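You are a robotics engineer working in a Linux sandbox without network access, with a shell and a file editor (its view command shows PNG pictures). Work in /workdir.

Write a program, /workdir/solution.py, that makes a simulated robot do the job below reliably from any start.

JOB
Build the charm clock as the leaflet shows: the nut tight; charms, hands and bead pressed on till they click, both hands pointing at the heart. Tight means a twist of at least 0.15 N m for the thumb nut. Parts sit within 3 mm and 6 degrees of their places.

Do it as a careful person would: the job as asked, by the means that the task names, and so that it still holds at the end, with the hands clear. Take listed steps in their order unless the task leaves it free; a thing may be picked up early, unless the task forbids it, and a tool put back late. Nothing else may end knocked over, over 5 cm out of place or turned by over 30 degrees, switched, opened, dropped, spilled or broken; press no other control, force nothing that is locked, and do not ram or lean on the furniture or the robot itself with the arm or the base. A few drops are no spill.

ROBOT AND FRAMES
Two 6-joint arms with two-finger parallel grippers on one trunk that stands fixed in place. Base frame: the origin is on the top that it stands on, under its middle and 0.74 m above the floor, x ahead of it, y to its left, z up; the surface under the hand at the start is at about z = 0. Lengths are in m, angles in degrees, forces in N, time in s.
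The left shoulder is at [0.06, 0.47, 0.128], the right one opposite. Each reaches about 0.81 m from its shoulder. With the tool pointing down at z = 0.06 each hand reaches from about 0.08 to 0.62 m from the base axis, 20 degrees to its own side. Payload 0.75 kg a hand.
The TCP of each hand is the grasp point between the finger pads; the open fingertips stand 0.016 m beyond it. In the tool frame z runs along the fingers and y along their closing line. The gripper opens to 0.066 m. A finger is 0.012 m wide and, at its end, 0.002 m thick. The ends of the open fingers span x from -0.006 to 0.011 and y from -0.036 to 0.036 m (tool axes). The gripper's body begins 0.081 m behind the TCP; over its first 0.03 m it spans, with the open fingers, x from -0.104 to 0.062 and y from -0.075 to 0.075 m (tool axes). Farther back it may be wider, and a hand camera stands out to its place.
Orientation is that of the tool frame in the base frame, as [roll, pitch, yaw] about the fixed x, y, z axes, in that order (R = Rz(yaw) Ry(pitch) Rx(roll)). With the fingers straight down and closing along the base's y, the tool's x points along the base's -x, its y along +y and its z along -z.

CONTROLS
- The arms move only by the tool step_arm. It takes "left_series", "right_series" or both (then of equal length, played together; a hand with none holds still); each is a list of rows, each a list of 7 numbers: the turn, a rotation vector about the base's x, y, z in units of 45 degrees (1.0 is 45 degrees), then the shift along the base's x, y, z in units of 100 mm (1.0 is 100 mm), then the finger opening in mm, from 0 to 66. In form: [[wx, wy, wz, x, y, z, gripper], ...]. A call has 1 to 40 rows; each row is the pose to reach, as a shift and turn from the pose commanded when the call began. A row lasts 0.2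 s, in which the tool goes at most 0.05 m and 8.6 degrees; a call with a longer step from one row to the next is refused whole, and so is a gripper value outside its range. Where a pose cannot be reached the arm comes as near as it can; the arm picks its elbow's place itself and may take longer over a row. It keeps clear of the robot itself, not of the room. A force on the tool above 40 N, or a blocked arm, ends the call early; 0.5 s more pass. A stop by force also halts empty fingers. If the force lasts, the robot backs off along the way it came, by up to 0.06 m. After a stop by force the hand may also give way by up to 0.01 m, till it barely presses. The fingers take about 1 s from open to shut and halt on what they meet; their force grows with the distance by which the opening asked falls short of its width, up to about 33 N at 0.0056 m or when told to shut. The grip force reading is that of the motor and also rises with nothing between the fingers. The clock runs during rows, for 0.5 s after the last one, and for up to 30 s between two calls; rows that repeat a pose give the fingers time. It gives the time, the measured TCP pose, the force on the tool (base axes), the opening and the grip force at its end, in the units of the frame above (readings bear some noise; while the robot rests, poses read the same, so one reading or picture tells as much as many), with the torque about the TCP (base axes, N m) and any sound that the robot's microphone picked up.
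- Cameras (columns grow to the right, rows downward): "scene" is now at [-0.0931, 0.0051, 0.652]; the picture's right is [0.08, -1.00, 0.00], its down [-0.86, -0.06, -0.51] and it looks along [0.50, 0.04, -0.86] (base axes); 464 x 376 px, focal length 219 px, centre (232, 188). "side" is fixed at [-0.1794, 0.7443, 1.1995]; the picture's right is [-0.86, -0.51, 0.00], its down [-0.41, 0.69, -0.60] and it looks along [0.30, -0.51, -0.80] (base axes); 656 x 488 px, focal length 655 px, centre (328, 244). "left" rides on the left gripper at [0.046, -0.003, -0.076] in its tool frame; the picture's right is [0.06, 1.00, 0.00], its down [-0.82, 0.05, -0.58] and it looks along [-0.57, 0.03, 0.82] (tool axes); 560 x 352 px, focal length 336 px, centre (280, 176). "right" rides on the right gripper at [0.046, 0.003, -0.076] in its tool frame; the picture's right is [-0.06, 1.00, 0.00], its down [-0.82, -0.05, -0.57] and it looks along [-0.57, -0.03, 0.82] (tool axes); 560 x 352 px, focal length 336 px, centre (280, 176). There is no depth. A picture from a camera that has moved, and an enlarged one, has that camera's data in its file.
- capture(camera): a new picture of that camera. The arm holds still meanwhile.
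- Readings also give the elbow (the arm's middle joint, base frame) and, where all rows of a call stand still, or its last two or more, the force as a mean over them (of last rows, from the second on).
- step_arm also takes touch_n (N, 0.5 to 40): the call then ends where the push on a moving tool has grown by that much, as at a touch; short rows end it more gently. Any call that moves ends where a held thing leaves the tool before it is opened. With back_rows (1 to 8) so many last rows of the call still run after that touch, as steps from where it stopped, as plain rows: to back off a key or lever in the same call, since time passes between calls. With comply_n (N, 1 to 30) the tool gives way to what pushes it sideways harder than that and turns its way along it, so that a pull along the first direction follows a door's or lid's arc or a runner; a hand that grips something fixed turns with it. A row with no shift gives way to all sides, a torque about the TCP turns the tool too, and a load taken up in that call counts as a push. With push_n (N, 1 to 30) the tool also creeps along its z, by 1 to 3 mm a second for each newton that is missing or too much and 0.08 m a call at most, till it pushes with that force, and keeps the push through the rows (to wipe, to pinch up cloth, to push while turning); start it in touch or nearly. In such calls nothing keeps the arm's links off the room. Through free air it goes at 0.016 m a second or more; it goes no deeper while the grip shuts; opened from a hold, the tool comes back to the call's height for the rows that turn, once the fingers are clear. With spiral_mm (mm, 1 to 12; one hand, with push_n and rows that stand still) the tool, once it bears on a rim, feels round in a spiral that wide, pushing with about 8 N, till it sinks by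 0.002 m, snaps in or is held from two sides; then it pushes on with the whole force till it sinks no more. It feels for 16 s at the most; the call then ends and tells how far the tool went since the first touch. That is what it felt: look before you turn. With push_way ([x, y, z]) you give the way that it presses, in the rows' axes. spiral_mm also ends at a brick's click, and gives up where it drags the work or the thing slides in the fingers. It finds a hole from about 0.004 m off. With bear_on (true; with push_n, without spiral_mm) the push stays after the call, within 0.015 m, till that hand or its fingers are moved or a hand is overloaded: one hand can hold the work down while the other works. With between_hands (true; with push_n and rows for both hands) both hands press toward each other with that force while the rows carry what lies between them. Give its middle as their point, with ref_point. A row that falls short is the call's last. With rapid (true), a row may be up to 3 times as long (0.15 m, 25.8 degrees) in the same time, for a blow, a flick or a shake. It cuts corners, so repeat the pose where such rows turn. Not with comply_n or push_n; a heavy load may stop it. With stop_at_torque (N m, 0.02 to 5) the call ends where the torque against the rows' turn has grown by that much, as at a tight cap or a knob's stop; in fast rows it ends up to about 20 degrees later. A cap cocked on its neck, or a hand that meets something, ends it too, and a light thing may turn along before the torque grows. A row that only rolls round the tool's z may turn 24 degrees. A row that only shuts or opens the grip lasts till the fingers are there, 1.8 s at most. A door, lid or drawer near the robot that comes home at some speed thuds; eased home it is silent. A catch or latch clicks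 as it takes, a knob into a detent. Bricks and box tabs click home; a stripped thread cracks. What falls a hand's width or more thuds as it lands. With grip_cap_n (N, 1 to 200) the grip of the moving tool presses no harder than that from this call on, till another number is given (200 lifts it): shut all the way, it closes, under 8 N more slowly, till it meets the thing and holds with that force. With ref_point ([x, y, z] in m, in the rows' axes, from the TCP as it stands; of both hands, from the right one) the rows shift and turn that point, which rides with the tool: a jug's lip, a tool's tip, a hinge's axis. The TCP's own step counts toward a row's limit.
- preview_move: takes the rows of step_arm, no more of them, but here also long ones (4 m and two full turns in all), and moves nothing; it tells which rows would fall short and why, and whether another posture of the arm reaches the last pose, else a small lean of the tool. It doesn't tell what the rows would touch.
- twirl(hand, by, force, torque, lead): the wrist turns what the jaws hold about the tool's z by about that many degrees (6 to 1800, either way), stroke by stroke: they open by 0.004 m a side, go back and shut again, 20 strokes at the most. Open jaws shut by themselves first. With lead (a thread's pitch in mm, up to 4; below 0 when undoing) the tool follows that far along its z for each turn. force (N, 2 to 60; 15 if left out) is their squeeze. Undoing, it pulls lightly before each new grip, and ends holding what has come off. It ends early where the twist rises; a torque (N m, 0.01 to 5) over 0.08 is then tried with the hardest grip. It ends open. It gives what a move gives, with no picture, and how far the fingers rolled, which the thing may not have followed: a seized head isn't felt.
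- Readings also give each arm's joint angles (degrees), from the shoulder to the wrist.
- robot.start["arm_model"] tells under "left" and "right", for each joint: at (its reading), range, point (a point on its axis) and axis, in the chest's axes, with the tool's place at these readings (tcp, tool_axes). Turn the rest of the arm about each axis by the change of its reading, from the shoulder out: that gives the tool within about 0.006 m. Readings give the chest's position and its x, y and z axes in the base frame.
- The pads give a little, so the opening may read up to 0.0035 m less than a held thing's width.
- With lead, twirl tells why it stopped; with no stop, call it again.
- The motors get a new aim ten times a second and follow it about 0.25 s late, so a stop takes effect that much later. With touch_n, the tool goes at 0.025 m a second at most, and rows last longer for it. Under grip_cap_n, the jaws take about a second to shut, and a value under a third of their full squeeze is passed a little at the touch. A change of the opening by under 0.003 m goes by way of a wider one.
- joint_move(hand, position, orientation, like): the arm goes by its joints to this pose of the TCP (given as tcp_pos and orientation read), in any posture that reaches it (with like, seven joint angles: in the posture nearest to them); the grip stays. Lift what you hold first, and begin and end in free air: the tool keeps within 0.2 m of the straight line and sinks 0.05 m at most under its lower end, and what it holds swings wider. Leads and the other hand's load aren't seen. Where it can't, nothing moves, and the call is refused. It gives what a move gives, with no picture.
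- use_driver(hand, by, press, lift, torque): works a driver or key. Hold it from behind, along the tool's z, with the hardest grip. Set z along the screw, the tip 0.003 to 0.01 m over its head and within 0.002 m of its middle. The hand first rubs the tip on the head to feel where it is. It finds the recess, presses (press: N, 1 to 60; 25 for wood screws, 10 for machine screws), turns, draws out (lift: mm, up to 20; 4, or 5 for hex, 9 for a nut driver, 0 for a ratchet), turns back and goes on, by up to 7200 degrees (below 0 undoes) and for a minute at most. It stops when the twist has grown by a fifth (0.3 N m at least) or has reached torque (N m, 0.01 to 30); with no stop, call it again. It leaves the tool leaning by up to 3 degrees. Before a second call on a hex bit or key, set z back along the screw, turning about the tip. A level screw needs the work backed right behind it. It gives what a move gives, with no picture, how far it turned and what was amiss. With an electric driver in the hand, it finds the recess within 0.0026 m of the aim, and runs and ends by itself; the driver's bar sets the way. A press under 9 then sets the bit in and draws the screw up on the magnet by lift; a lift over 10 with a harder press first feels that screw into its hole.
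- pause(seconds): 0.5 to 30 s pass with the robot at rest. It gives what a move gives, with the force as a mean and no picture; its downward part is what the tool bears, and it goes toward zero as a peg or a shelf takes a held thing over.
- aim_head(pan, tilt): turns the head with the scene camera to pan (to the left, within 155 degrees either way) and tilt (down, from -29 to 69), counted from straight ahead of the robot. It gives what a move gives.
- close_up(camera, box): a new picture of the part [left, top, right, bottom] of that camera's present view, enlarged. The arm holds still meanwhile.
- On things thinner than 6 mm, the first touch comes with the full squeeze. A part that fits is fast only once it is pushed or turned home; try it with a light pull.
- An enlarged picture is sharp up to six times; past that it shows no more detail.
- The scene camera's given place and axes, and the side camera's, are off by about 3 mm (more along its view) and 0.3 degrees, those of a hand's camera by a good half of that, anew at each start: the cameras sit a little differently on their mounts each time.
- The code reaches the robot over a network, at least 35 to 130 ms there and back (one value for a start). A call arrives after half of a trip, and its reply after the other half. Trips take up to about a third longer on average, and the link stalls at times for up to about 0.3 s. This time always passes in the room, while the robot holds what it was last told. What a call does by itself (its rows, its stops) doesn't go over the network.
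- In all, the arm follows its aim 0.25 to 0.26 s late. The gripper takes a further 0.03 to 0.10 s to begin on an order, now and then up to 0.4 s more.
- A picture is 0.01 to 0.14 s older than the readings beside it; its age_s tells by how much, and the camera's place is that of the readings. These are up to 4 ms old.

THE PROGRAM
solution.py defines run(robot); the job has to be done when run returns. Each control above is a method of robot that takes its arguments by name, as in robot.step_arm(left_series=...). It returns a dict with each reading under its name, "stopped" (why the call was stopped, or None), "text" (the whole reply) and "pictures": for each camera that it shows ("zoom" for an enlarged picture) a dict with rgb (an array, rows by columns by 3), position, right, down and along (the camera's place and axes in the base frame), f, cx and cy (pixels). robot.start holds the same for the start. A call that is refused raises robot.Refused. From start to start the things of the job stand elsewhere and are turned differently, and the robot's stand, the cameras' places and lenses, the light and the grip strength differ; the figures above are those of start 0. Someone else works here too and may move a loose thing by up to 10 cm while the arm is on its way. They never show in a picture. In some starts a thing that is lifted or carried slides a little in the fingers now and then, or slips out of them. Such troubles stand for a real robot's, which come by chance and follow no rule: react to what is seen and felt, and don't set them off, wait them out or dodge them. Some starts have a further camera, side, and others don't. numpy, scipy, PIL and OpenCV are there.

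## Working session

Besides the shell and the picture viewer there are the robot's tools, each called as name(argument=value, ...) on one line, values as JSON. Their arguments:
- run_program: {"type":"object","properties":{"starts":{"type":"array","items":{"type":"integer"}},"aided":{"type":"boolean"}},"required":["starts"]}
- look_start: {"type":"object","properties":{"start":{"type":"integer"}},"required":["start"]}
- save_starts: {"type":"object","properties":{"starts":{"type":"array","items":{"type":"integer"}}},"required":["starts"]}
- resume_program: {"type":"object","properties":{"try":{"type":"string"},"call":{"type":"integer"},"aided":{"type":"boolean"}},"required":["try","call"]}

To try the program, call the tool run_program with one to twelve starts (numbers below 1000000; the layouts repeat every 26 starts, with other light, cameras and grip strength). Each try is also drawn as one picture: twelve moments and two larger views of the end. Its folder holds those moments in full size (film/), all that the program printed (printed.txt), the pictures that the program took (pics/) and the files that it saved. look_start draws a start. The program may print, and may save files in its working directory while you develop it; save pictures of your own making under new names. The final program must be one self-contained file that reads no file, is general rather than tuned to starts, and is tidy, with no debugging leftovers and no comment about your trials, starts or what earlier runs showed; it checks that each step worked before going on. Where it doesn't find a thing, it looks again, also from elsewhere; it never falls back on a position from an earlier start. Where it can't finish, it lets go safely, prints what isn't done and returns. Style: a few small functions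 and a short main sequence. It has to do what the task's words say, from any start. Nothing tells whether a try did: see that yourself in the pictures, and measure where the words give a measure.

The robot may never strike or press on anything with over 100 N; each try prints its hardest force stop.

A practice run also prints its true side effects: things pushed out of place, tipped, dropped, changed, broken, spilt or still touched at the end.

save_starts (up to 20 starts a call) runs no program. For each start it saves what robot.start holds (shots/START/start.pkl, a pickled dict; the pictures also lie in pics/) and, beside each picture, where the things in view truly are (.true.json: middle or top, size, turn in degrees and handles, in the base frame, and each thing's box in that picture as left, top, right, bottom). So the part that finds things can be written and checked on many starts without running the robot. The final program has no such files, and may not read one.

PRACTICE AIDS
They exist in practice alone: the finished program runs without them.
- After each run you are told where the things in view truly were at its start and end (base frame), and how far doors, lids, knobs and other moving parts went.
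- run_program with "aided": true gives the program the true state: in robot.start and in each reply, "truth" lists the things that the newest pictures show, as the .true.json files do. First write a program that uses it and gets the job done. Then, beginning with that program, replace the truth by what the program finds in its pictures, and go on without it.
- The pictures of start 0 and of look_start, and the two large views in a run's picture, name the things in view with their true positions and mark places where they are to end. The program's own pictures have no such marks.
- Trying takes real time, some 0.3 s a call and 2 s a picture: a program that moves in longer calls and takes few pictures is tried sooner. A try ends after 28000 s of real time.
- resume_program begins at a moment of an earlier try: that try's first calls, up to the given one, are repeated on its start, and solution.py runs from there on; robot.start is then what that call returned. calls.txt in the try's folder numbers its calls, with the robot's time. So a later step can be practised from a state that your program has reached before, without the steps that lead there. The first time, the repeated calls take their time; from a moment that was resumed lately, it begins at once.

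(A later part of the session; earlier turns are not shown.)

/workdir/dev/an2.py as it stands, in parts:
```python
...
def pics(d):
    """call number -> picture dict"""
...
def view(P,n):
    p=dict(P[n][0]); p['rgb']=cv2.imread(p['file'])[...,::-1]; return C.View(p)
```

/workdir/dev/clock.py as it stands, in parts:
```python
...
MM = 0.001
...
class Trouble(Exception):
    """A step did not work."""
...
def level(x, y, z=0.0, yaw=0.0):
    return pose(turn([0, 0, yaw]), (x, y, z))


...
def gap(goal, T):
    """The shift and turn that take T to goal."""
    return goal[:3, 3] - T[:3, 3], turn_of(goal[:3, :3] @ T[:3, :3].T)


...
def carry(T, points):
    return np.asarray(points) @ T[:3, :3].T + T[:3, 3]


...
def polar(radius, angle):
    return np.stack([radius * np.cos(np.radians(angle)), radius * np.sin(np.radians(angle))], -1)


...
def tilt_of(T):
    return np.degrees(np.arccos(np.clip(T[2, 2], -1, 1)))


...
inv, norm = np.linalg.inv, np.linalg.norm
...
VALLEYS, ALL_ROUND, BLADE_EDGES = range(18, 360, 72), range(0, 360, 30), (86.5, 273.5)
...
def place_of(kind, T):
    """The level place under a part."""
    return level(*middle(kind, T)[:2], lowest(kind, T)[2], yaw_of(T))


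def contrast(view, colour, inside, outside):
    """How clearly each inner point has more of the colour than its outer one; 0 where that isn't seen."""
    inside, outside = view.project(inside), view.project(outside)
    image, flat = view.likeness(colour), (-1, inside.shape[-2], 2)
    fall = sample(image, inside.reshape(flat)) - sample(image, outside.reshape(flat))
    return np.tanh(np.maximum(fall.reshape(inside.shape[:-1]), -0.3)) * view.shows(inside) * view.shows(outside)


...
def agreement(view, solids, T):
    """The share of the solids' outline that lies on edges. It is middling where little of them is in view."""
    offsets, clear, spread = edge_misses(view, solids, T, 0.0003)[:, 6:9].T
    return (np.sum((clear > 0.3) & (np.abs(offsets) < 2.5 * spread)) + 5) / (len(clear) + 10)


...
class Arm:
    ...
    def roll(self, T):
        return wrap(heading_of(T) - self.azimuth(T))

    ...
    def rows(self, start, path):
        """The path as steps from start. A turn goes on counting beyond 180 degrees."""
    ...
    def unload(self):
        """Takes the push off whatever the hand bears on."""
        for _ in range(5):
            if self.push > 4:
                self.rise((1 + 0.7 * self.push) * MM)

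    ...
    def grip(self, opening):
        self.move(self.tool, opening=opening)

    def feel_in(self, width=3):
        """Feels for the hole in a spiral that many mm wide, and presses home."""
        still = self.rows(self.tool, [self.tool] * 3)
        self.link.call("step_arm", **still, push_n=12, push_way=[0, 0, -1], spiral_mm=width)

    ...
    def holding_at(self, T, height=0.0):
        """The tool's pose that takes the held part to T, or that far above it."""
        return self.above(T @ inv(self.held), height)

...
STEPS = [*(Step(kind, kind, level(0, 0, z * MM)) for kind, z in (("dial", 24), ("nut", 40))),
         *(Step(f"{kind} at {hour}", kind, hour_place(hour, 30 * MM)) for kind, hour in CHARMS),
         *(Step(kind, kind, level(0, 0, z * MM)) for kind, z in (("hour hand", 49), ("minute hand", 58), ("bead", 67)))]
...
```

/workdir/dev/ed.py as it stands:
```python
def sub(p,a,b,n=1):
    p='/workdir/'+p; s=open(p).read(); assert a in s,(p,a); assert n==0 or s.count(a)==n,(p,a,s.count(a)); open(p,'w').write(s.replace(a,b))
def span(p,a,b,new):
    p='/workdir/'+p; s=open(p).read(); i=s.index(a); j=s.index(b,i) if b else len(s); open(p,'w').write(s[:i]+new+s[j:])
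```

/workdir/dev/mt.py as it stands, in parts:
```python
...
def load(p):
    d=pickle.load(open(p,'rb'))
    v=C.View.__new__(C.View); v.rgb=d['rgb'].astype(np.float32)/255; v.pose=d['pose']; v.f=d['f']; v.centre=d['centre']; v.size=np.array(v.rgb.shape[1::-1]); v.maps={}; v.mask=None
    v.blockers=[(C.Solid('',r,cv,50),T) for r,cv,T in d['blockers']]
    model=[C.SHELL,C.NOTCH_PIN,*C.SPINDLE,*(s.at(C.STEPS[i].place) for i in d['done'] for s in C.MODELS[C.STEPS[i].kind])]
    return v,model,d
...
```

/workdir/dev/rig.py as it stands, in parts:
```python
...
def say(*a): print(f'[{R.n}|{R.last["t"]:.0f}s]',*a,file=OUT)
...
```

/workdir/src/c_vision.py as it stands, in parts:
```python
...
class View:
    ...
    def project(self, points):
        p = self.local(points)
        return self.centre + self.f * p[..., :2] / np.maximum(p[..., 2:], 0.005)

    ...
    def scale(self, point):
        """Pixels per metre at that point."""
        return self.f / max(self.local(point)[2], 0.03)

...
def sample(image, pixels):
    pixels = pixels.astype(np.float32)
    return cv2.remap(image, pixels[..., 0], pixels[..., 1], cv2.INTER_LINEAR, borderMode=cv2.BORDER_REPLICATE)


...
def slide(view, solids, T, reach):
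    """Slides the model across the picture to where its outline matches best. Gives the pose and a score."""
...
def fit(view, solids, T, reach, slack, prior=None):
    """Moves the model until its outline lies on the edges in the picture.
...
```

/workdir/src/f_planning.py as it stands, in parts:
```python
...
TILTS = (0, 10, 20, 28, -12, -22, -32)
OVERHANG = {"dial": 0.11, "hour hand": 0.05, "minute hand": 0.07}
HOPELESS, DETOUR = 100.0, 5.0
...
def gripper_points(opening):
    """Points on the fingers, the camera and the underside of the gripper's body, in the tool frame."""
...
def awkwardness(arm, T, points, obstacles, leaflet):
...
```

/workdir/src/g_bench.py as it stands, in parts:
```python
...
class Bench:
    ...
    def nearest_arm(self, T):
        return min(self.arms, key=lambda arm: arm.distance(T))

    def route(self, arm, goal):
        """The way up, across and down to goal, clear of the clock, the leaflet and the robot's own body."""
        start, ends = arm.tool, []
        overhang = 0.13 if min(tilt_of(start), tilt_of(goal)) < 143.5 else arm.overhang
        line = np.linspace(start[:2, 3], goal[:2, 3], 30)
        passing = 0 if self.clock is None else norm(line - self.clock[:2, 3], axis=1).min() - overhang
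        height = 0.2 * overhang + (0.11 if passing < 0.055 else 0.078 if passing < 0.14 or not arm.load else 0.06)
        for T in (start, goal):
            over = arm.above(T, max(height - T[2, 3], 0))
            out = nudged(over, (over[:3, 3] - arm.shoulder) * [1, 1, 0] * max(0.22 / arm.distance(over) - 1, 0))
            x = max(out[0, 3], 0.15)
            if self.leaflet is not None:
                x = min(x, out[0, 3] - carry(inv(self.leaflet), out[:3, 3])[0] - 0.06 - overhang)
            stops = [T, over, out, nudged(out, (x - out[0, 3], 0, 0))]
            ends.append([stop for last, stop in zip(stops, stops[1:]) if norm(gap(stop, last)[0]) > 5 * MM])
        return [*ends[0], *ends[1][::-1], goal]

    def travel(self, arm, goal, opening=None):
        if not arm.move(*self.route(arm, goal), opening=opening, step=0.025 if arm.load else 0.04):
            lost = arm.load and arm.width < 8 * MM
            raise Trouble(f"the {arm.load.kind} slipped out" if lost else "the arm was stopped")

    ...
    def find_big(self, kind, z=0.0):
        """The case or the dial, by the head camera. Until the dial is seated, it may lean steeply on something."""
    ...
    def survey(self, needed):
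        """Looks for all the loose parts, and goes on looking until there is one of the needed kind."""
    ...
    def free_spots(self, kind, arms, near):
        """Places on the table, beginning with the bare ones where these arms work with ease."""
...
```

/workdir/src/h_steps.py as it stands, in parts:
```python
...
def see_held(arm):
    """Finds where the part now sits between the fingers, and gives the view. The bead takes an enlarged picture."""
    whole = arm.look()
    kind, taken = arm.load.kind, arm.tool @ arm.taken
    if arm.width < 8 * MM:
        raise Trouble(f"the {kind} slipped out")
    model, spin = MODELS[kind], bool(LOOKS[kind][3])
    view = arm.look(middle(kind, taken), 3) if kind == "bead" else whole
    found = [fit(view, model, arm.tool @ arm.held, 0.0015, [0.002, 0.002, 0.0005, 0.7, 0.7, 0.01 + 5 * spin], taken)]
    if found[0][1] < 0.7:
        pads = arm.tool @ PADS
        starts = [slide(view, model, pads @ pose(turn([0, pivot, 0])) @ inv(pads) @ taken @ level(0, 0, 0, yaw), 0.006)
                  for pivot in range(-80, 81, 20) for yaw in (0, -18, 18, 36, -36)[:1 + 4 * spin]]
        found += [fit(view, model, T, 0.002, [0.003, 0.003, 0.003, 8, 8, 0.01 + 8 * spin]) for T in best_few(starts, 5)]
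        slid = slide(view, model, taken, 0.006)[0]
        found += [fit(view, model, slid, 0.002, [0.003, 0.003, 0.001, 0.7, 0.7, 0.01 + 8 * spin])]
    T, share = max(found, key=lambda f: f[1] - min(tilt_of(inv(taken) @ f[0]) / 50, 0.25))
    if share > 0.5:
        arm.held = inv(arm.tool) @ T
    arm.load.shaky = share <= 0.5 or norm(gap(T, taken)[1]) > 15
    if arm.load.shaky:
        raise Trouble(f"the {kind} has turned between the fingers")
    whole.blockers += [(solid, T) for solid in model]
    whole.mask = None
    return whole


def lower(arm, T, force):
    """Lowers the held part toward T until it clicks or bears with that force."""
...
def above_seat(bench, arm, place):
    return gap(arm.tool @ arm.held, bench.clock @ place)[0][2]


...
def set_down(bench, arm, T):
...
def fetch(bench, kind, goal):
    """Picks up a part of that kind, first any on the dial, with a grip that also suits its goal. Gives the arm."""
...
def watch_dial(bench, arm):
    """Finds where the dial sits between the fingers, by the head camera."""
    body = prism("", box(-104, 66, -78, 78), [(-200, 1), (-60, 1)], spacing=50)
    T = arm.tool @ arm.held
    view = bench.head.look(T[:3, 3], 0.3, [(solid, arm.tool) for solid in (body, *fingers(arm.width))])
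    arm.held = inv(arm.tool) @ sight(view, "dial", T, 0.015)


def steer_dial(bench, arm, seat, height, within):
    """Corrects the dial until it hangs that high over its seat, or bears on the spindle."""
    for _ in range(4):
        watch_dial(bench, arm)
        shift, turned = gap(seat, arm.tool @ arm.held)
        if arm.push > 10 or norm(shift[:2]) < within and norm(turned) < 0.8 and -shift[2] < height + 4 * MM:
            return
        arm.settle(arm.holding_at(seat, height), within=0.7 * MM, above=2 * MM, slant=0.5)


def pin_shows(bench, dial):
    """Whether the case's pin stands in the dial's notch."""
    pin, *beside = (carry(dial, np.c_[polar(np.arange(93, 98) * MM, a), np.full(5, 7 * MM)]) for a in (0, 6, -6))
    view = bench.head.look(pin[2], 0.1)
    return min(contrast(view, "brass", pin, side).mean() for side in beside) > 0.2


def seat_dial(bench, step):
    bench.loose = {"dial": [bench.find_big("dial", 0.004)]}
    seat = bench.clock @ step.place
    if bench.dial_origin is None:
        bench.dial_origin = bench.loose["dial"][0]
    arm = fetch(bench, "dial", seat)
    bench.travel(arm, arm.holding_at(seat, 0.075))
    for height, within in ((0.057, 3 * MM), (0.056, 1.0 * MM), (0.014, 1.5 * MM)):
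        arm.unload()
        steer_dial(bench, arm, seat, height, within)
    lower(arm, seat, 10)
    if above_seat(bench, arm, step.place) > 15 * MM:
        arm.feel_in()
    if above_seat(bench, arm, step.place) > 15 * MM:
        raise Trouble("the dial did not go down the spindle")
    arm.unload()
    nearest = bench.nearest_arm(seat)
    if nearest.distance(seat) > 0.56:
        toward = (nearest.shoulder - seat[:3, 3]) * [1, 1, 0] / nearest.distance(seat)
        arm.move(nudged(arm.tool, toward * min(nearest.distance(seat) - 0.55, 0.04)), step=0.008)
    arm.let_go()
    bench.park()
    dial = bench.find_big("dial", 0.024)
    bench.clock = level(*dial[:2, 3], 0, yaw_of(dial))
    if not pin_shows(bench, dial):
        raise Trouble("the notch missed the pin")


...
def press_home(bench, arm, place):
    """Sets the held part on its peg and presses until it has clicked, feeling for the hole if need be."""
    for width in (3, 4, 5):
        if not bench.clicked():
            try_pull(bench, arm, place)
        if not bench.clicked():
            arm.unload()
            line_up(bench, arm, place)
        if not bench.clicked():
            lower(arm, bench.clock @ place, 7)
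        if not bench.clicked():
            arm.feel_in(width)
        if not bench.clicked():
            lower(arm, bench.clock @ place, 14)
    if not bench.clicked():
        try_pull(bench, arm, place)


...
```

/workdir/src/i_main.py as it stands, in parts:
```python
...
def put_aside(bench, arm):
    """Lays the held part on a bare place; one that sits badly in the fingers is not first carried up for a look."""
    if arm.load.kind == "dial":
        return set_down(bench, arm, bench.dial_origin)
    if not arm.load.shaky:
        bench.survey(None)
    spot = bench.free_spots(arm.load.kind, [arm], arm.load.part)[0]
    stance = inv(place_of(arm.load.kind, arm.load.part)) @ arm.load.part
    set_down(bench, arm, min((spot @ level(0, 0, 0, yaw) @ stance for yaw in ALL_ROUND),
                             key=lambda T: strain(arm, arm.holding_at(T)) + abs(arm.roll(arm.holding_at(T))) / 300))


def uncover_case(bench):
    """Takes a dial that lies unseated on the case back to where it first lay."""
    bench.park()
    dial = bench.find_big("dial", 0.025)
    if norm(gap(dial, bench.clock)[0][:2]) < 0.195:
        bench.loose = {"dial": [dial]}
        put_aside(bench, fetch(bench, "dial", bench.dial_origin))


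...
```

View /workdir/m.png

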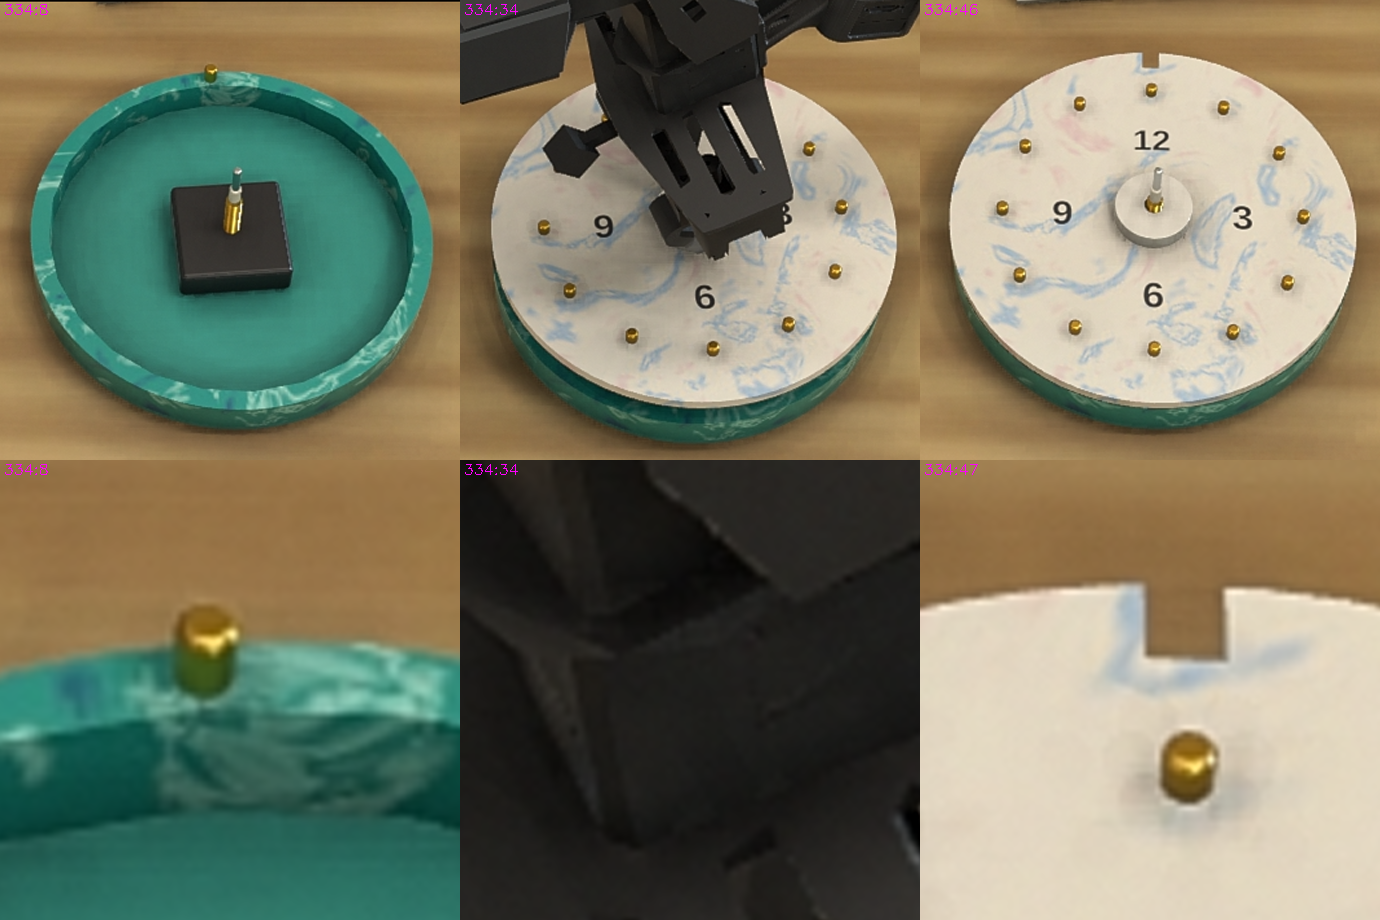

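```bash
cd /workdir && python3 - <<'E'
import glob,re
out=[]
for f in sorted(glob.glob('runs/04[2-9]_*/out.txt')+glob.glob('runs/05*/out.txt')):
    cz=None; low=None; cy=None
    for l in open(f):
        m=re.search(r'find_clock \[ *(\S+) +(\S+) +(\S+)\] y(\S+)',l)
        if m: cz=float(m[3]); cy=float(m[4])
        m=re.search(r'lowered to \[ *(\S+) +(\S+) +(\S+)\]',l)
        if m: low=float(m[3])
        m=re.search(r'pin_shows (\w+) \[ *(\S+) +(\S+) +(\S+)\] y(\S+) t(\S+)',l)
        if m: out.append((f[5:-8],m[1],low,float(m[4])-24-cz,float(m[5])-cy,float(m[6])))
import numpy as np
a=np.array([o[2:] for o in out]); print(len(a)); print(np.percentile(a,[0,2,10,50,90,98,100],axis=0).round(1))
for o in out:
    if o[2]<-1.5 or abs(o[3])>1.5 or abs(o[4])>2.5 or o[5]>0.6 or o[1]!='True': print(o[:2],np.round(o[2:],1))
E
cat dev/an2.py; sed -n 1,207p src/c_vision.py | grep -n "def \|^class "
```

```text
68
[[-6.4 -5.3 -6.1  0. ]
 [-5.9 -4.  -1.3  0. ]
 [-3.  -1.  -1.   0. ]
 [ 0.3 -0.5 -0.1  0.2]
 [ 1.1  2.   0.9  0.4]
 [ 3.9  5.4  5.5  0.7]
 [ 4.7  6.1  5.5  2.6]]
('042_start3', 'True') [ 0.8 -2.3 -0.5  0.4]
('043_start3', 'True') [ 1.4 -2.3 -0.4  0.4]
('043_start9', 'True') [-4.8  0.6 -1.3  0.4]
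('044_start12', 'True') [ 4.2 -4.3 -1.   0.2]
('045_start133', 'True') [-2.9  2.9  0.1  0.2]
('045_start2', 'True') [ 3.2 -3.4  0.1  0.1]
('046_start261', 'True') [-3.   3.1 -0.1  0.2]
('046_start267', 'True') [-6.1  6.1  0.1  0.2]
('046_start274', 'True') [-1.5  1.7 -0.4  0.2]
('046_start276', 'True') [ 4.7 -5.3 -0.1  0.2]
('046_start277', 'True') [-3.1  2.5  0.   0. ]
('046_start279', 'True') [-6.4  5.9  0.3  0.7]
('046_start281', 'True') [-1.9  1.8 -0.6  0.1]
('046_start284', 'True') [-4.2  4.3 -0.5  0.2]
('047_start279', 'True') [ 1.3 -1.   1.   0.7]
('048_start315', 'True') [-4.  -1.  -1.   0.1]
('048_start320', 'True') [ 0.4 -0.3  5.5  0. ]
('048_start332', 'True') [ 0.6 -0.7  2.6  0. ]
('050_start320', 'True') [ 0.2 -0.2  5.5  0. ]
('052_start321', 'True') [-2.8 -0.6 -1.1  0.1]
('053_start320', 'True') [ 0.7 -0.4  5.5  0. ]
('053_start334', 'True') [-5.4  3.7 -6.1  2.6]
import sys,json,glob,pickle,re
sys.path.insert(0,'/workdir/dev')
import numpy as np, cv2, clock as C
np.set_printoptions(precision=2, suppress=True, linewidth=200)
def pics(d):
    """call number -> picture dict"""
    log=pickle.load(open(d+'/log.pkl','rb')); files=sorted(glob.glob(d+'/pics/*.json'),key=lambda f:int(re.match(r'\d+',f.split('/')[-1]).group()))
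    files=[f for f in files if 'true' not in f]; meta=[(f,json.load(open(f))) for f in files]
    out={}; k=0
    for n,name,kw,e,last in log:
        if name in('capture','close_up'):
            p=dict(list(e['pictures'].values())[0])
            for j in range(k,len(meta)):
                if np.allclose(meta[j][1]['position'],p['position'],atol=2e-4) and abs(meta[j][1]['f']-p['f'])<0.6 and abs(meta[j][1]['cx']-p['cx'])<0.6 and abs(meta[j][1]['cy']-p['cy'])<0.6:
                    p['file']=meta[j][0][:-5]+'.png'; k=j+1; break
            out[n]=(p,last,kw)
    return out
def view(P,n):
    p=dict(P[n][0]); p['rgb']=cv2.imread(p['file'])[...,::-1]; return C.View(p)
19:def likeness(rgb, colour):
24:class View:
27:    def __init__(self, picture, correction=np.eye(4), blockers=()):
36:    def local(self, points):
39:    def project(self, points):
43:    def on_level(self, pixels, z):
47:    def shows(self, pixels, margin=0):
50:    def scale(self, point):
54:    def hidden(self):
62:    def likeness(self, colour):
67:    def mend_glare(self):
74:def sample(image, pixels):
79:def paint(canvas, view, solid, T, value, grow=0):
94:def outline(view, solids, T):
119:def edge_offsets(view, pixels, normals, colours, reach):
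139:def slide(view, solids, T, reach):
160:def best_of(found):
165:def best_few(found, count):
169:def edge_misses(view, solids, T, reach):
186:def fit(view, solids, T, reach, slack, prior=None):
```

```bash
cd /workdir && sed -n 1,72p src/c_vision.py; cat > dev/pin_t.py <<'E'
import sys; sys.path.insert(0,'/workdir')
from dev.an2 import *
ims=[]; rows=[]
for f in sorted(glob.glob('runs/04[6-8]_*/out.txt')+glob.glob('runs/053*/out.txt')):
    for l in open(f):
        m=re.search(r'\[(\d+)\|.*pin_shows (\w+) \[ *(\S+) +(\S+) +(\S+)\] y(\S+) t(\S+)',l)
        if not m: continue
        P=pics(f[:-8]); v=view(P,int(m[1])); v0=view(P,int(m[1])-1)
        T=C.level(*[float(m[k])/1000 for k in (3,4,5)],float(m[6])); T,sh=C.fit(v0,C.MODELS['dial'],T,0.003,[0.02,0.02,0.01,6,6,5])
        pin=C.NOTCH_PIN.at(C.level(0,0,-0.024)); S=C.slide(v,[pin],T,0.0015)[0]
        p,*bs=(C.carry(T,np.c_[C.polar(np.arange(93,98)*C.MM,a),np.full(5,7*C.MM)]) for a in (0,6,-6))
        g=np.stack(np.meshgrid(np.linspace(93,97.5,9),np.linspace(-2.2,2.2,9),6.5),-1)[:,:,0]*C.MM
        val=np.log(C.sample(v.rgb,v.project(C.carry(T,g))).mean(-1)+0.05)
        rows.append((f[5:-8],C.agreement(v,[pin],S),min(C.contrast(v,'brass',p,b).mean() for b in bs),val.std(),C.tilt_of(T)))
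        u=v.project(p[2]); h=0.012*v.scale(p[2]); k=110/(2*h)
        ims.append(cv2.warpAffine((v.rgb[...,::-1]*255).astype(np.uint8),np.array([[k,0,55-k*u[0]],[0,k,55-k*u[1]]]),(110,110)))
a=np.array([r[1:] for r in rows]); print(np.percentile(a[:-1],[0,10,50,100],axis=0),a[-1])
ims+=[0*ims[0]]*(-len(ims)%12); cv2.imwrite('m.png',np.vstack([np.hstack(ims[i:i+12]) for i in range(0,len(ims),12)]))
E
python3 dev/pin_t.py
```

```text
# ---------------------------------------------------------------- fitting models to pictures

# How much a pixel looks like each colour, from its shares of red, green and blue
# and its brightness. Each rises by about 1 from the surroundings to the thing.
LIKENESS = {
    "blue": lambda r, g, b, v: (b - np.maximum(r, g)) / 0.14,
    "pink": lambda r, g, b, v: np.minimum(r - g, 2.5 * (b - g)) / 0.14,
    "red": lambda r, g, b, v: (r - np.maximum(g, b)) / 0.22,
    "yellow": lambda r, g, b, v: np.minimum(2 * g - r - b, r - b) / 0.16,
    "brass": lambda r, g, b, v: (np.minimum(r, g) - b) / 0.13,
    "orange": lambda r, g, b, v: (r - g) / 0.12,
    "green": lambda r, g, b, v: (g - np.maximum(r, b)) / 0.16,
    "teal": lambda r, g, b, v: (np.minimum(g, b) - r) / 0.14,
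    "black": lambda r, g, b, v: -np.log(r * v + 0.05) / 0.6 - np.maximum(r - b, 0) / 0.3,
    "white": lambda r, g, b, v: np.log(np.minimum(np.minimum(r, g), b) * v + 0.05) / 0.3,
}


def likeness(rgb, colour):
    total = rgb.sum(-1) + 0.08
    return LIKENESS[colour](*np.moveaxis(rgb + 0.08 / 3, -1, 0) / total, total)


class View:
    """A picture and the pose of the camera that took it."""

    def __init__(self, picture, correction=np.eye(4), blockers=()):
        axes = np.stack([picture[k] for k in ("right", "down", "along")], 1)
        self.pose = correction @ pose(Rotation.from_matrix(axes).as_matrix(), picture["position"])
        self.rgb = cv2.GaussianBlur(picture["rgb"].astype(np.float32) / 255, (0, 0), 0.7)
        self.f, self.centre = picture["f"], np.array([picture["cx"], picture["cy"]]) - 0.5
        self.size = np.array(self.rgb.shape[1::-1])
        self.blockers = list(blockers)
        self.maps, self.mask = {}, None

    def local(self, points):
        return (np.asarray(points) - self.pose[:3, 3]) @ self.pose[:3, :3]

    def project(self, points):
        p = self.local(points)
        return self.centre + self.f * p[..., :2] / np.maximum(p[..., 2:], 0.005)

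    def on_level(self, pixels, z):
        rays = (pixels - self.centre) / self.f @ self.pose[:3, :2].T + self.pose[:3, 2]
        return self.pose[:3, 3] + rays * (z - self.pose[2, 3]) / np.minimum(rays[..., 2:], -0.05)

    def shows(self, pixels, margin=0):
        return np.all((pixels >= margin) & (pixels <= self.size - 1 - margin), -1)

    def scale(self, point):
        """Pixels per metre at that point."""
        return self.f / max(self.local(point)[2], 0.03)

    def hidden(self):
        """255 where something stands in the way."""
        if self.mask is None:
            self.mask = np.zeros(self.size[::-1], np.uint8)
            for solid, T in self.blockers:
                paint(self.mask, self, solid, T, 255, grow=3)
        return self.mask

    def likeness(self, colour):
        if colour not in self.maps:
            self.maps[colour] = likeness(self.rgb, colour).astype(np.float32)
        return self.maps[colour]

    def mend_glare(self):
        """Gives the washed-out pixels the colour of brass. Tells whether there were any."""
        glare = self.rgb[..., :2].min(-1) > 0.92
        self.rgb[glare], self.maps = (0.9, 0.7, 0.2), {}
        return glare.any()

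[[0.7  0.82 0.14 0.03]
 [0.72 0.87 0.18 0.05]
 [0.82 0.91 0.29 0.18]
 [0.9  0.95 0.39 0.67]] [0.64 0.58 0.01 2.54]
```

View /workdir/m.png

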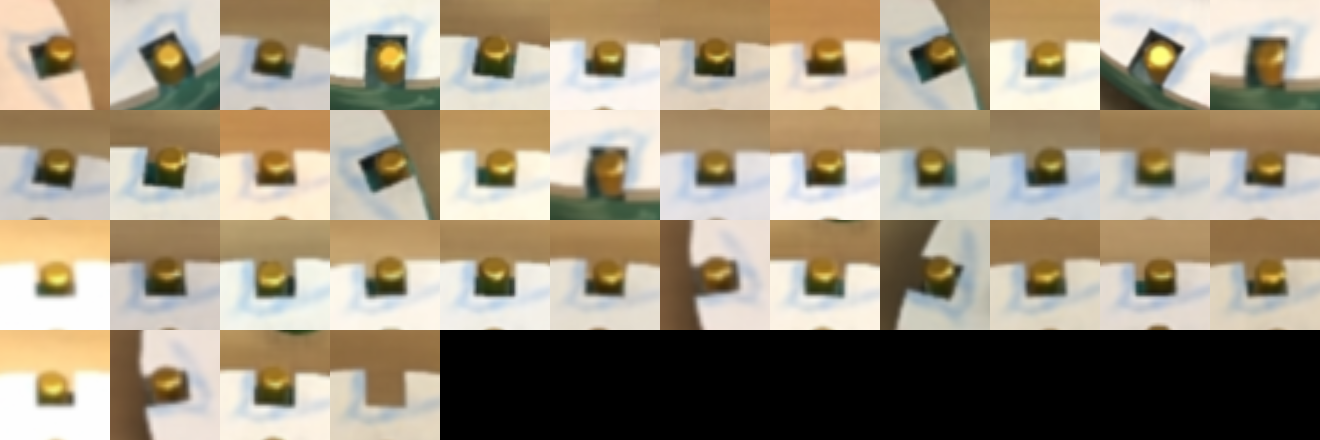

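```bash
cd /workdir && cp -r src src_bak053 && cat > /tmp/e.py <<'E'
import sys; sys.path.insert(0,'dev')
from ed import *
sub('src/h_steps.py','''    if share > 0.5:
        arm.held = inv(arm.tool) @ T
    arm.load.shaky = share <= 0.5 or norm(gap(T, taken)[1]) > 15
    if arm.load.shaky:
''','''    arm.load.shaky = share <= 0.5 or norm(gap(T, taken)[1]) > 15
    if not arm.load.shaky or share > 0.5 and tilt_of(inv(T) @ arm.tool) > STEEP:
        arm.held = inv(arm.tool) @ T
    if arm.load.shaky:
''')
sub('src/f_planning.py','''OVERHANG = {''','''STEEP = 143.5  # A tool whose z is turned further than this from upward keeps its body clear of the table.
OVERHANG = {''')
sub('src/g_bench.py','''tilt_of(goal)) < 143.5 else''','''tilt_of(goal)) < STEEP else''')
sub('src/h_steps.py','''    """Whether the case's pin stands in the dial's notch."""''','''    """Whether the dial lies level, with the case's pin in its notch."""''')
sub('src/h_steps.py','''    return min(contrast(view, "brass", pin, side).mean() for side in beside) > 0.2''','''    return tilt_of(dial) < 1.4 and min(contrast(view, "brass", pin, side).mean() for side in beside) > 0.2''')
span('src/h_steps.py','def seat_dial(bench, step):','    nearest = bench.nearest_arm(seat)','''def lower_dial(bench, arm, place):
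    """Threads the dial on the spindle and lowers it; while it rests on the pin, it is lifted and turned anew."""
    seat = bench.clock @ place
    bench.travel(arm, arm.holding_at(seat, 0.075))
    steer_dial(bench, arm, seat, 0.057, 3 * MM)
    steer_dial(bench, arm, seat, 0.056, 1.0 * MM)
    for _ in range(3):
        steer_dial(bench, arm, seat, 0.014, 1.5 * MM)
        lower(arm, seat, 10)
        if above_seat(bench, arm, place) > 15 * MM:
            arm.feel_in()
        if above_seat(bench, arm, place) > 15 * MM:
            raise Trouble("the dial did not go down the spindle")
        watch_dial(bench, arm)
        if above_seat(bench, arm, place) < 3 * MM:
            return


def seat_dial(bench, step):
    bench.loose = {"dial": [bench.find_big("dial", 0.004)]}
    seat = bench.clock @ step.place
    if bench.dial_origin is None:
        bench.dial_origin = bench.loose["dial"][0]
    arm = fetch(bench, "dial", seat)
    lower_dial(bench, arm, step.place)
    arm.unload()
''')
sub('src/h_steps.py','''or bears on the spindle."""
    for _ in range(4):''','''or bears on the spindle."""
    arm.unload()
    for _ in range(4):''')
sub('src/h_steps.py','''    """Sets the held part on its peg and presses until it has clicked, feeling for the hole if need be."""
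    for width in (3, 4, 5):
''','''    """Sets the held part on its peg and presses until it has clicked, feeling for the hole if need be.

    A miss may pivot the round bead between the pads without that showing, so it gets one try to a grip.
    """
    for width in (3,) if arm.load.kind == "bead" else (3, 4, 5):
''')
span('src/i_main.py','    if not arm.load.shaky:\n        bench.survey(None)','def uncover_case','''    if not arm.load.shaky:
        bench.survey(None)
    arm.load.shaky = False
    spot = bench.free_spots(arm.load.kind, [arm], arm.load.part)[0]
    stance = inv(place_of(arm.load.kind, arm.load.part)) @ arm.load.part
    points, obstacles = gripper_points(arm.width + 14 * MM), bench.obstacles()

    def cost(T):
        tool = arm.holding_at(T)
        return awkwardness(arm, tool, points, obstacles, bench.leaflet) + abs(arm.roll(tool)) / 300

    set_down(bench, arm, min((spot @ level(0, 0, 0, yaw) @ stance for yaw in ALL_ROUND), key=cost))


''')
E
python3 /tmp/e.py && python3 dev/build.py && python3 dev/lint.py; cat use.sh; ls dev/t*.py; cat dev/t12.py dev/full.py
```

```text
0 long lines []
triple blanks 0
#!/bin/bash
echo "import sys; sys.path.insert(0,'/workdir/dev')" > /workdir/solution.py; cat /workdir/dev/$1.py >> /workdir/solution.py; date
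dev/t1.py
dev/t10.py
dev/t11.py
dev/t12.py
dev/t13.py
dev/t14.py
dev/t2.py
dev/t3.py
dev/t4.py
dev/t5.py
dev/t6.py
dev/t7.py
dev/t8.py
dev/t9.py
dev/top.py
dev/tr.py
from rig import *
@guarded
def run(robot):
    C.STEPS[:]=[C.STEPS[i] for i in (0,1,2,3,6,10,14,15,16)]
    rng=np.random.default_rng(int(abs(robot.start['left_tcp_pos'][0])*1e4))
    off={'heart':rng.choice([8,20,35]),'star':rng.choice([8,20]),'blue flower':rng.choice([8,25]),'pink flower':0,'hour hand':10,'minute hand':8}
    f=C.press_home
    def g(bench,arm,place):
        clicked=bench.clicked
        o=off.pop(arm.load.kind,0)*rng.choice([-1,1]); say('ASKEW',arm.load.kind,o)
        return f(bench,arm,place@C.level(0,0,0,o))
    C.press_home=g
    hook(C,'twist_off',lambda r,arm,*a:say('TWISTED',bool(arm.load)),lambda arm,plan,T,w:say('TWIST',plan.kind))
    C.run(robot)
from rig import *
@guarded
def run(robot):
    C.run(robot)
```

```bash
cd /workdir && cat > dev/t15.py <<'E'
from rig import *
@guarded
def run(robot):
    C.STEPS[:]=[C.STEPS[i] for i in (0,1,14,15,16)]
    rng=np.random.default_rng(int(abs(robot.start['left_tcp_pos'][0])*1e4))
    bad=[int(rng.choice([1,3]))]; ang=rng.choice([-1,1])*rng.choice([4,7,12]); say0=[bad[0],ang]
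    f=C.steer_dial
    def g(bench,arm,seat,height,within):
        if height<0.02 and bad[0]:
            bad[0]-=1; say('DIAL OFF',say0); seat=seat@C.level(0,0,0,ang)
        return f(bench,arm,seat,height,within)
    C.steer_dial=g
    h=C.press_home; miss=[2]
    def p(bench,arm,place):
        if arm.load.kind=='bead' and miss[0]:
            miss[0]-=1; d=(C.inv(bench.clock@place)@arm.tool)[:3,0]*[1,1,0]*0.0045*(1-2*miss[0]); say('BEAD OFF',d*1000); place=place@C.level(*d)
        return h(bench,arm,place)
    C.press_home=p
    C.run(robot)
E
./use.sh t15
```

```text
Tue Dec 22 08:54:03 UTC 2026
```

run_program(starts=[334,312,320,321])

```text
start 334: the program ran to its end; ended at 360 s after 334 calls; force stops 0; side effects: none; picture: runs/054_start334/film.png
truly, at the start (base frame, m): clock case middle [0.321, -0.059, 0.037], turned -86.0 degrees; clock dial middle [0.29, 0.363, 0.01], turned -134.0 degrees; thumb nut middle [0.361, 0.208, 0.005], turned -42.0 degrees; flower charm middle [0.137, -0.149, 0.006], turned 39.0 degrees; star charm middle [0.163, -0.204, 0.006], turned 100.0 degrees; flower charm middle [0.201, -0.351, 0.006], turned 144.0 degrees; heart charm middle [0.27, -0.437, 0.006], turned 122.0 degrees; flower charm middle [0.337, -0.249, 0.006], turned -92.0 degrees; flower charm middle [0.373, -0.313, 0.006], turned -49.0 degrees; star charm middle [0.226, -0.276, 0.006], turned 30.0 degrees; flower charm middle [0.144, -0.362, 0.006], turned 32.0 degrees; flower charm middle [0.386, -0.214, 0.006], turned -113.0 degrees; star charm middle [0.441, -0.282, 0.006], turned 96.0 degrees; flower charm middle [0.452, -0.419, 0.006], turned -160.0 degrees; flower charm middle [0.42, -0.472, 0.006], turned 20.0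 degrees; hour hand middle [0.151, 0.058, 0.005], turned 21.0 degrees
truly, at the end (base frame, m): clock case middle [0.32, -0.065, 0.037], turned -81.0 degrees; clock dial middle [0.32, -0.065, 0.032], turned -82.0 degrees; thumb nut middle [0.32, -0.065, 0.044], turned -67.0 degrees; flower charm middle [0.137, -0.149, 0.006], turned 39.0 degrees; star charm middle [0.163, -0.204, 0.006], turned 100.0 degrees; flower charm middle [0.201, -0.351, 0.006], turned 144.0 degrees; heart charm middle [0.27, -0.437, 0.006], turned 122.0 degrees; flower charm middle [0.337, -0.249, 0.006], turned -92.0 degrees; flower charm middle [0.373, -0.313, 0.006], turned -49.0 degrees; star charm middle [0.226, -0.276, 0.006], turned 30.0 degrees; flower charm middle [0.144, -0.362, 0.006], turned 32.0 degrees; flower charm middle [0.386, -0.214, 0.006], turned -113.0 degrees; star charm middle [0.441, -0.282, 0.006], turned 96.0 degrees; flower charm middle [0.452, -0.419, 0.006], turned -160.0 degrees; flower charm middle [0.42, -0.472, 0.006], turned 20.0 degrees; hour hand middle [0.339, -0.063, 0.055], turned -83.0 degrees
nut: the nut is not where it was
The clock is built.

start 312: the program ran to its end; ended at 507 s after 478 calls; force stops 0; side effects: none; picture: runs/054_start312/film.png
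truly, at the start (base frame, m): clock case middle [0.332, 0.007, 0.037], turned -88.0 degrees; clock dial middle [0.425, 0.399, 0.008], turned 109.0 degrees; thumb nut middle [0.11, 0.134, 0.005], turned 129.0 degrees; flower charm middle [0.274, -0.132, 0.006], turned -30.0 degrees; star charm middle [0.235, -0.249, 0.006], turned 113.0 degrees; flower charm middle [0.163, -0.308, 0.006], turned -154.0 degrees; heart charm middle [0.282, -0.312, 0.006], turned -57.0 degrees; flower charm middle [0.284, -0.189, 0.006], turned -45.0 degrees; flower charm middle [0.288, -0.255, 0.006], turned -20.0 degrees; star charm middle [0.364, -0.326, 0.006], turned 6.0 degrees; flower charm middle [0.29, -0.405, 0.006], turned 88.0 degrees; flower charm middle [0.344, -0.188, 0.006], turned -57.0 degrees; star charm middle [0.449, -0.269, 0.006], turned -176.0 degrees; flower charm middle [0.461, -0.342, 0.006], turned -176.0 degrees; flower charm middle [0.525, -0.309, 0.006], turned 111.0 degrees; hour hand middle [0.168, 0.091, 0.005], turned 10.0 degrees
truly, at the end (base frame, m): clock case middle [0.32, 0.009, 0.037], turned -88.0 degrees; clock dial middle [0.32, 0.01, 0.032], turned -88.0 degrees; thumb nut middle [0.32, 0.009, 0.044], turned 142.0 degrees; flower charm middle [0.274, -0.132, 0.006], turned -30.0 degrees; star charm middle [0.235, -0.249, 0.006], turned 113.0 degrees; flower charm middle [0.163, -0.308, 0.006], turned -154.0 degrees; heart charm middle [0.282, -0.312, 0.006], turned -57.0 degrees; flower charm middle [0.284, -0.189, 0.006], turned -45.0 degrees; flower charm middle [0.288, -0.255, 0.006], turned -20.0 degrees; star charm middle [0.364, -0.326, 0.006], turned 6.0 degrees; flower charm middle [0.29, -0.405, 0.006], turned 88.0 degrees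; flower charm middle [0.344, -0.188, 0.006], turned -57.0 degrees; star charm middle [0.449, -0.269, 0.006], turned -176.0 degrees; flower charm middle [0.461, -0.342, 0.006], turned -176.0 degrees; flower charm middle [0.525, -0.309, 0.006], turned 111.0 degrees; hour hand middle [0.339, 0.01, 0.055], turned -89.0 degrees
dial: the notch missed the pin
bead: the bead did not click
The clock is built.

start 320: the program ran to its end; ended at 428 s after 429 calls; force stops 0; side effects: none; picture: runs/054_start320/film.png
truly, at the start (base frame, m): clock case middle [0.437, 0.002, 0.037], turned 5.0 degrees; clock dial middle [0.218, 0.298, 0.013], turned 74.0 degrees; thumb nut middle [0.199, 0.062, 0.005], turned -160.0 degrees; flower charm middle [0.245, -0.024, 0.006], turned 64.0 degrees; star charm middle [0.202, -0.201, 0.006], turned -127.0 degrees; flower charm middle [0.286, -0.367, 0.006], turned -139.0 degrees; heart charm middle [0.19, -0.425, 0.006], turned -133.0 degrees; flower charm middle [0.279, -0.155, 0.006], turned 90.0 degrees; flower charm middle [0.368, -0.147, 0.006], turned -13.0 degrees; star charm middle [0.292, -0.272, 0.006], turned 24.0 degrees; flower charm middle [0.387, -0.387, 0.006], turned -96.0 degrees; flower charm middle [0.31, -0.206, 0.006], turned -109.0 degrees; star charm middle [0.504, -0.171, 0.006], turned 151.0 degrees; flower charm middle [0.416, -0.281, 0.006], turned -164.0 degrees; flower charm middle [0.351, -0.264, 0.006], turned 0.0 degrees; minute hand middle [0.317, 0.229, 0.004], turned -10.0 degrees
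truly, at the end (base frame, m): clock case middle [0.398, 0.05, 0.037], turned 3.0 degrees; clock dial middle [0.398, 0.051, 0.032], turned 2.0 degrees; thumb nut middle [0.398, 0.05, 0.044], turned -158.0 degrees; flower charm middle [0.245, -0.024, 0.006], turned 64.0 degrees; star charm middle [0.202, -0.201, 0.006], turned -127.0 degrees; flower charm middle [0.286, -0.367, 0.006], turned -139.0 degrees; heart charm middle [0.19, -0.425, 0.006], turned -133.0 degrees; flower charm middle [0.279, -0.155, 0.006], turned 90.0 degrees; flower charm middle [0.368, -0.147, 0.006], turned -13.0 degrees; star charm middle [0.292, -0.272, 0.006], turned 24.0 degrees; flower charm middle [0.387, -0.387, 0.006], turned -96.0 degrees; flower charm middle [0.31, -0.206, 0.006], turned -109.0 degrees; star charm middle [0.504, -0.171, 0.006], turned 151.0 degrees; flower charm middle [0.416, -0.281, 0.006], turned -164.0 degrees; flower charm middle [0.351, -0.264, 0.006], turned 0.0 degrees; hour hand middle [0.397, 0.069, 0.055], turned 2.0 degrees
dial: the dial is not where it was
dial: the notch missed the pin
The clock is built.

start 321: the program ran to its end; ended at 517 s after 468 calls; force stops 0; side effects: none; picture: runs/054_start321/film.png
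truly, at the start (base frame, m): clock case middle [0.342, -0.05, 0.037], turned -93.0 degrees; clock dial middle [0.378, 0.291, 0.014], turned 19.0 degrees; thumb nut middle [0.512, 0.085, 0.005], turned -152.0 degrees; flower charm middle [0.164, -0.123, 0.006], turned 92.0 degrees; star charm middle [0.223, -0.195, 0.006], turned -120.0 degrees; flower charm middle [0.146, -0.236, 0.006], turned -169.0 degrees; heart charm middle [0.199, -0.442, 0.006], turned -4.0 degrees; flower charm middle [0.406, -0.224, 0.006], turned -56.0 degrees; flower charm middle [0.334, -0.22, 0.006], turned -29.0 degrees; star charm middle [0.321, -0.323, 0.006], turned 121.0 degrees; flower charm middle [0.394, -0.369, 0.006], turned 85.0 degrees; flower charm middle [0.484, -0.196, 0.006], turned 146.0 degrees; star charm middle [0.508, -0.285, 0.006], turned 131.0 degrees; flower charm middle [0.417, -0.292, 0.006], turned -61.0 degrees; flower charm middle [0.477, -0.384, 0.006], turned 145.0 degrees; hour hand middle [0.222, 0.161, 0.005], turned -23.0 degrees
truly, at the end (base frame, m): clock case middle [0.329, -0.068, 0.037], turned -89.0 degrees; clock dial middle [0.329, -0.068, 0.032], turned -89.0 degrees; thumb nut middle [0.329, -0.068, 0.044], turned 174.0 degrees; flower charm middle [0.164, -0.123, 0.006], turned 92.0 degrees; star charm middle [0.223, -0.195, 0.006], turned -120.0 degrees; flower charm middle [0.146, -0.236, 0.006], turned -169.0 degrees; heart charm middle [0.199, -0.442, 0.006], turned -4.0 degrees; flower charm middle [0.406, -0.224, 0.006], turned -56.0 degrees; flower charm middle [0.334, -0.22, 0.006], turned -29.0 degrees; star charm middle [0.321, -0.323, 0.006], turned 121.0 degrees; flower charm middle [0.394, -0.369, 0.006], turned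 85.0 degrees; flower charm middle [0.484, -0.196, 0.006], turned 146.0 degrees; star charm middle [0.508, -0.285, 0.006], turned 131.0 degrees; flower charm middle [0.417, -0.292, 0.006], turned -61.0 degrees; flower charm middle [0.477, -0.384, 0.006], turned 145.0 degrees; hour hand middle [0.348, -0.068, 0.055], turned -90.0 degrees
dial: the dial is not where it was
bead: the bead did not click
bead: the bead did not click
The clock is built.
```

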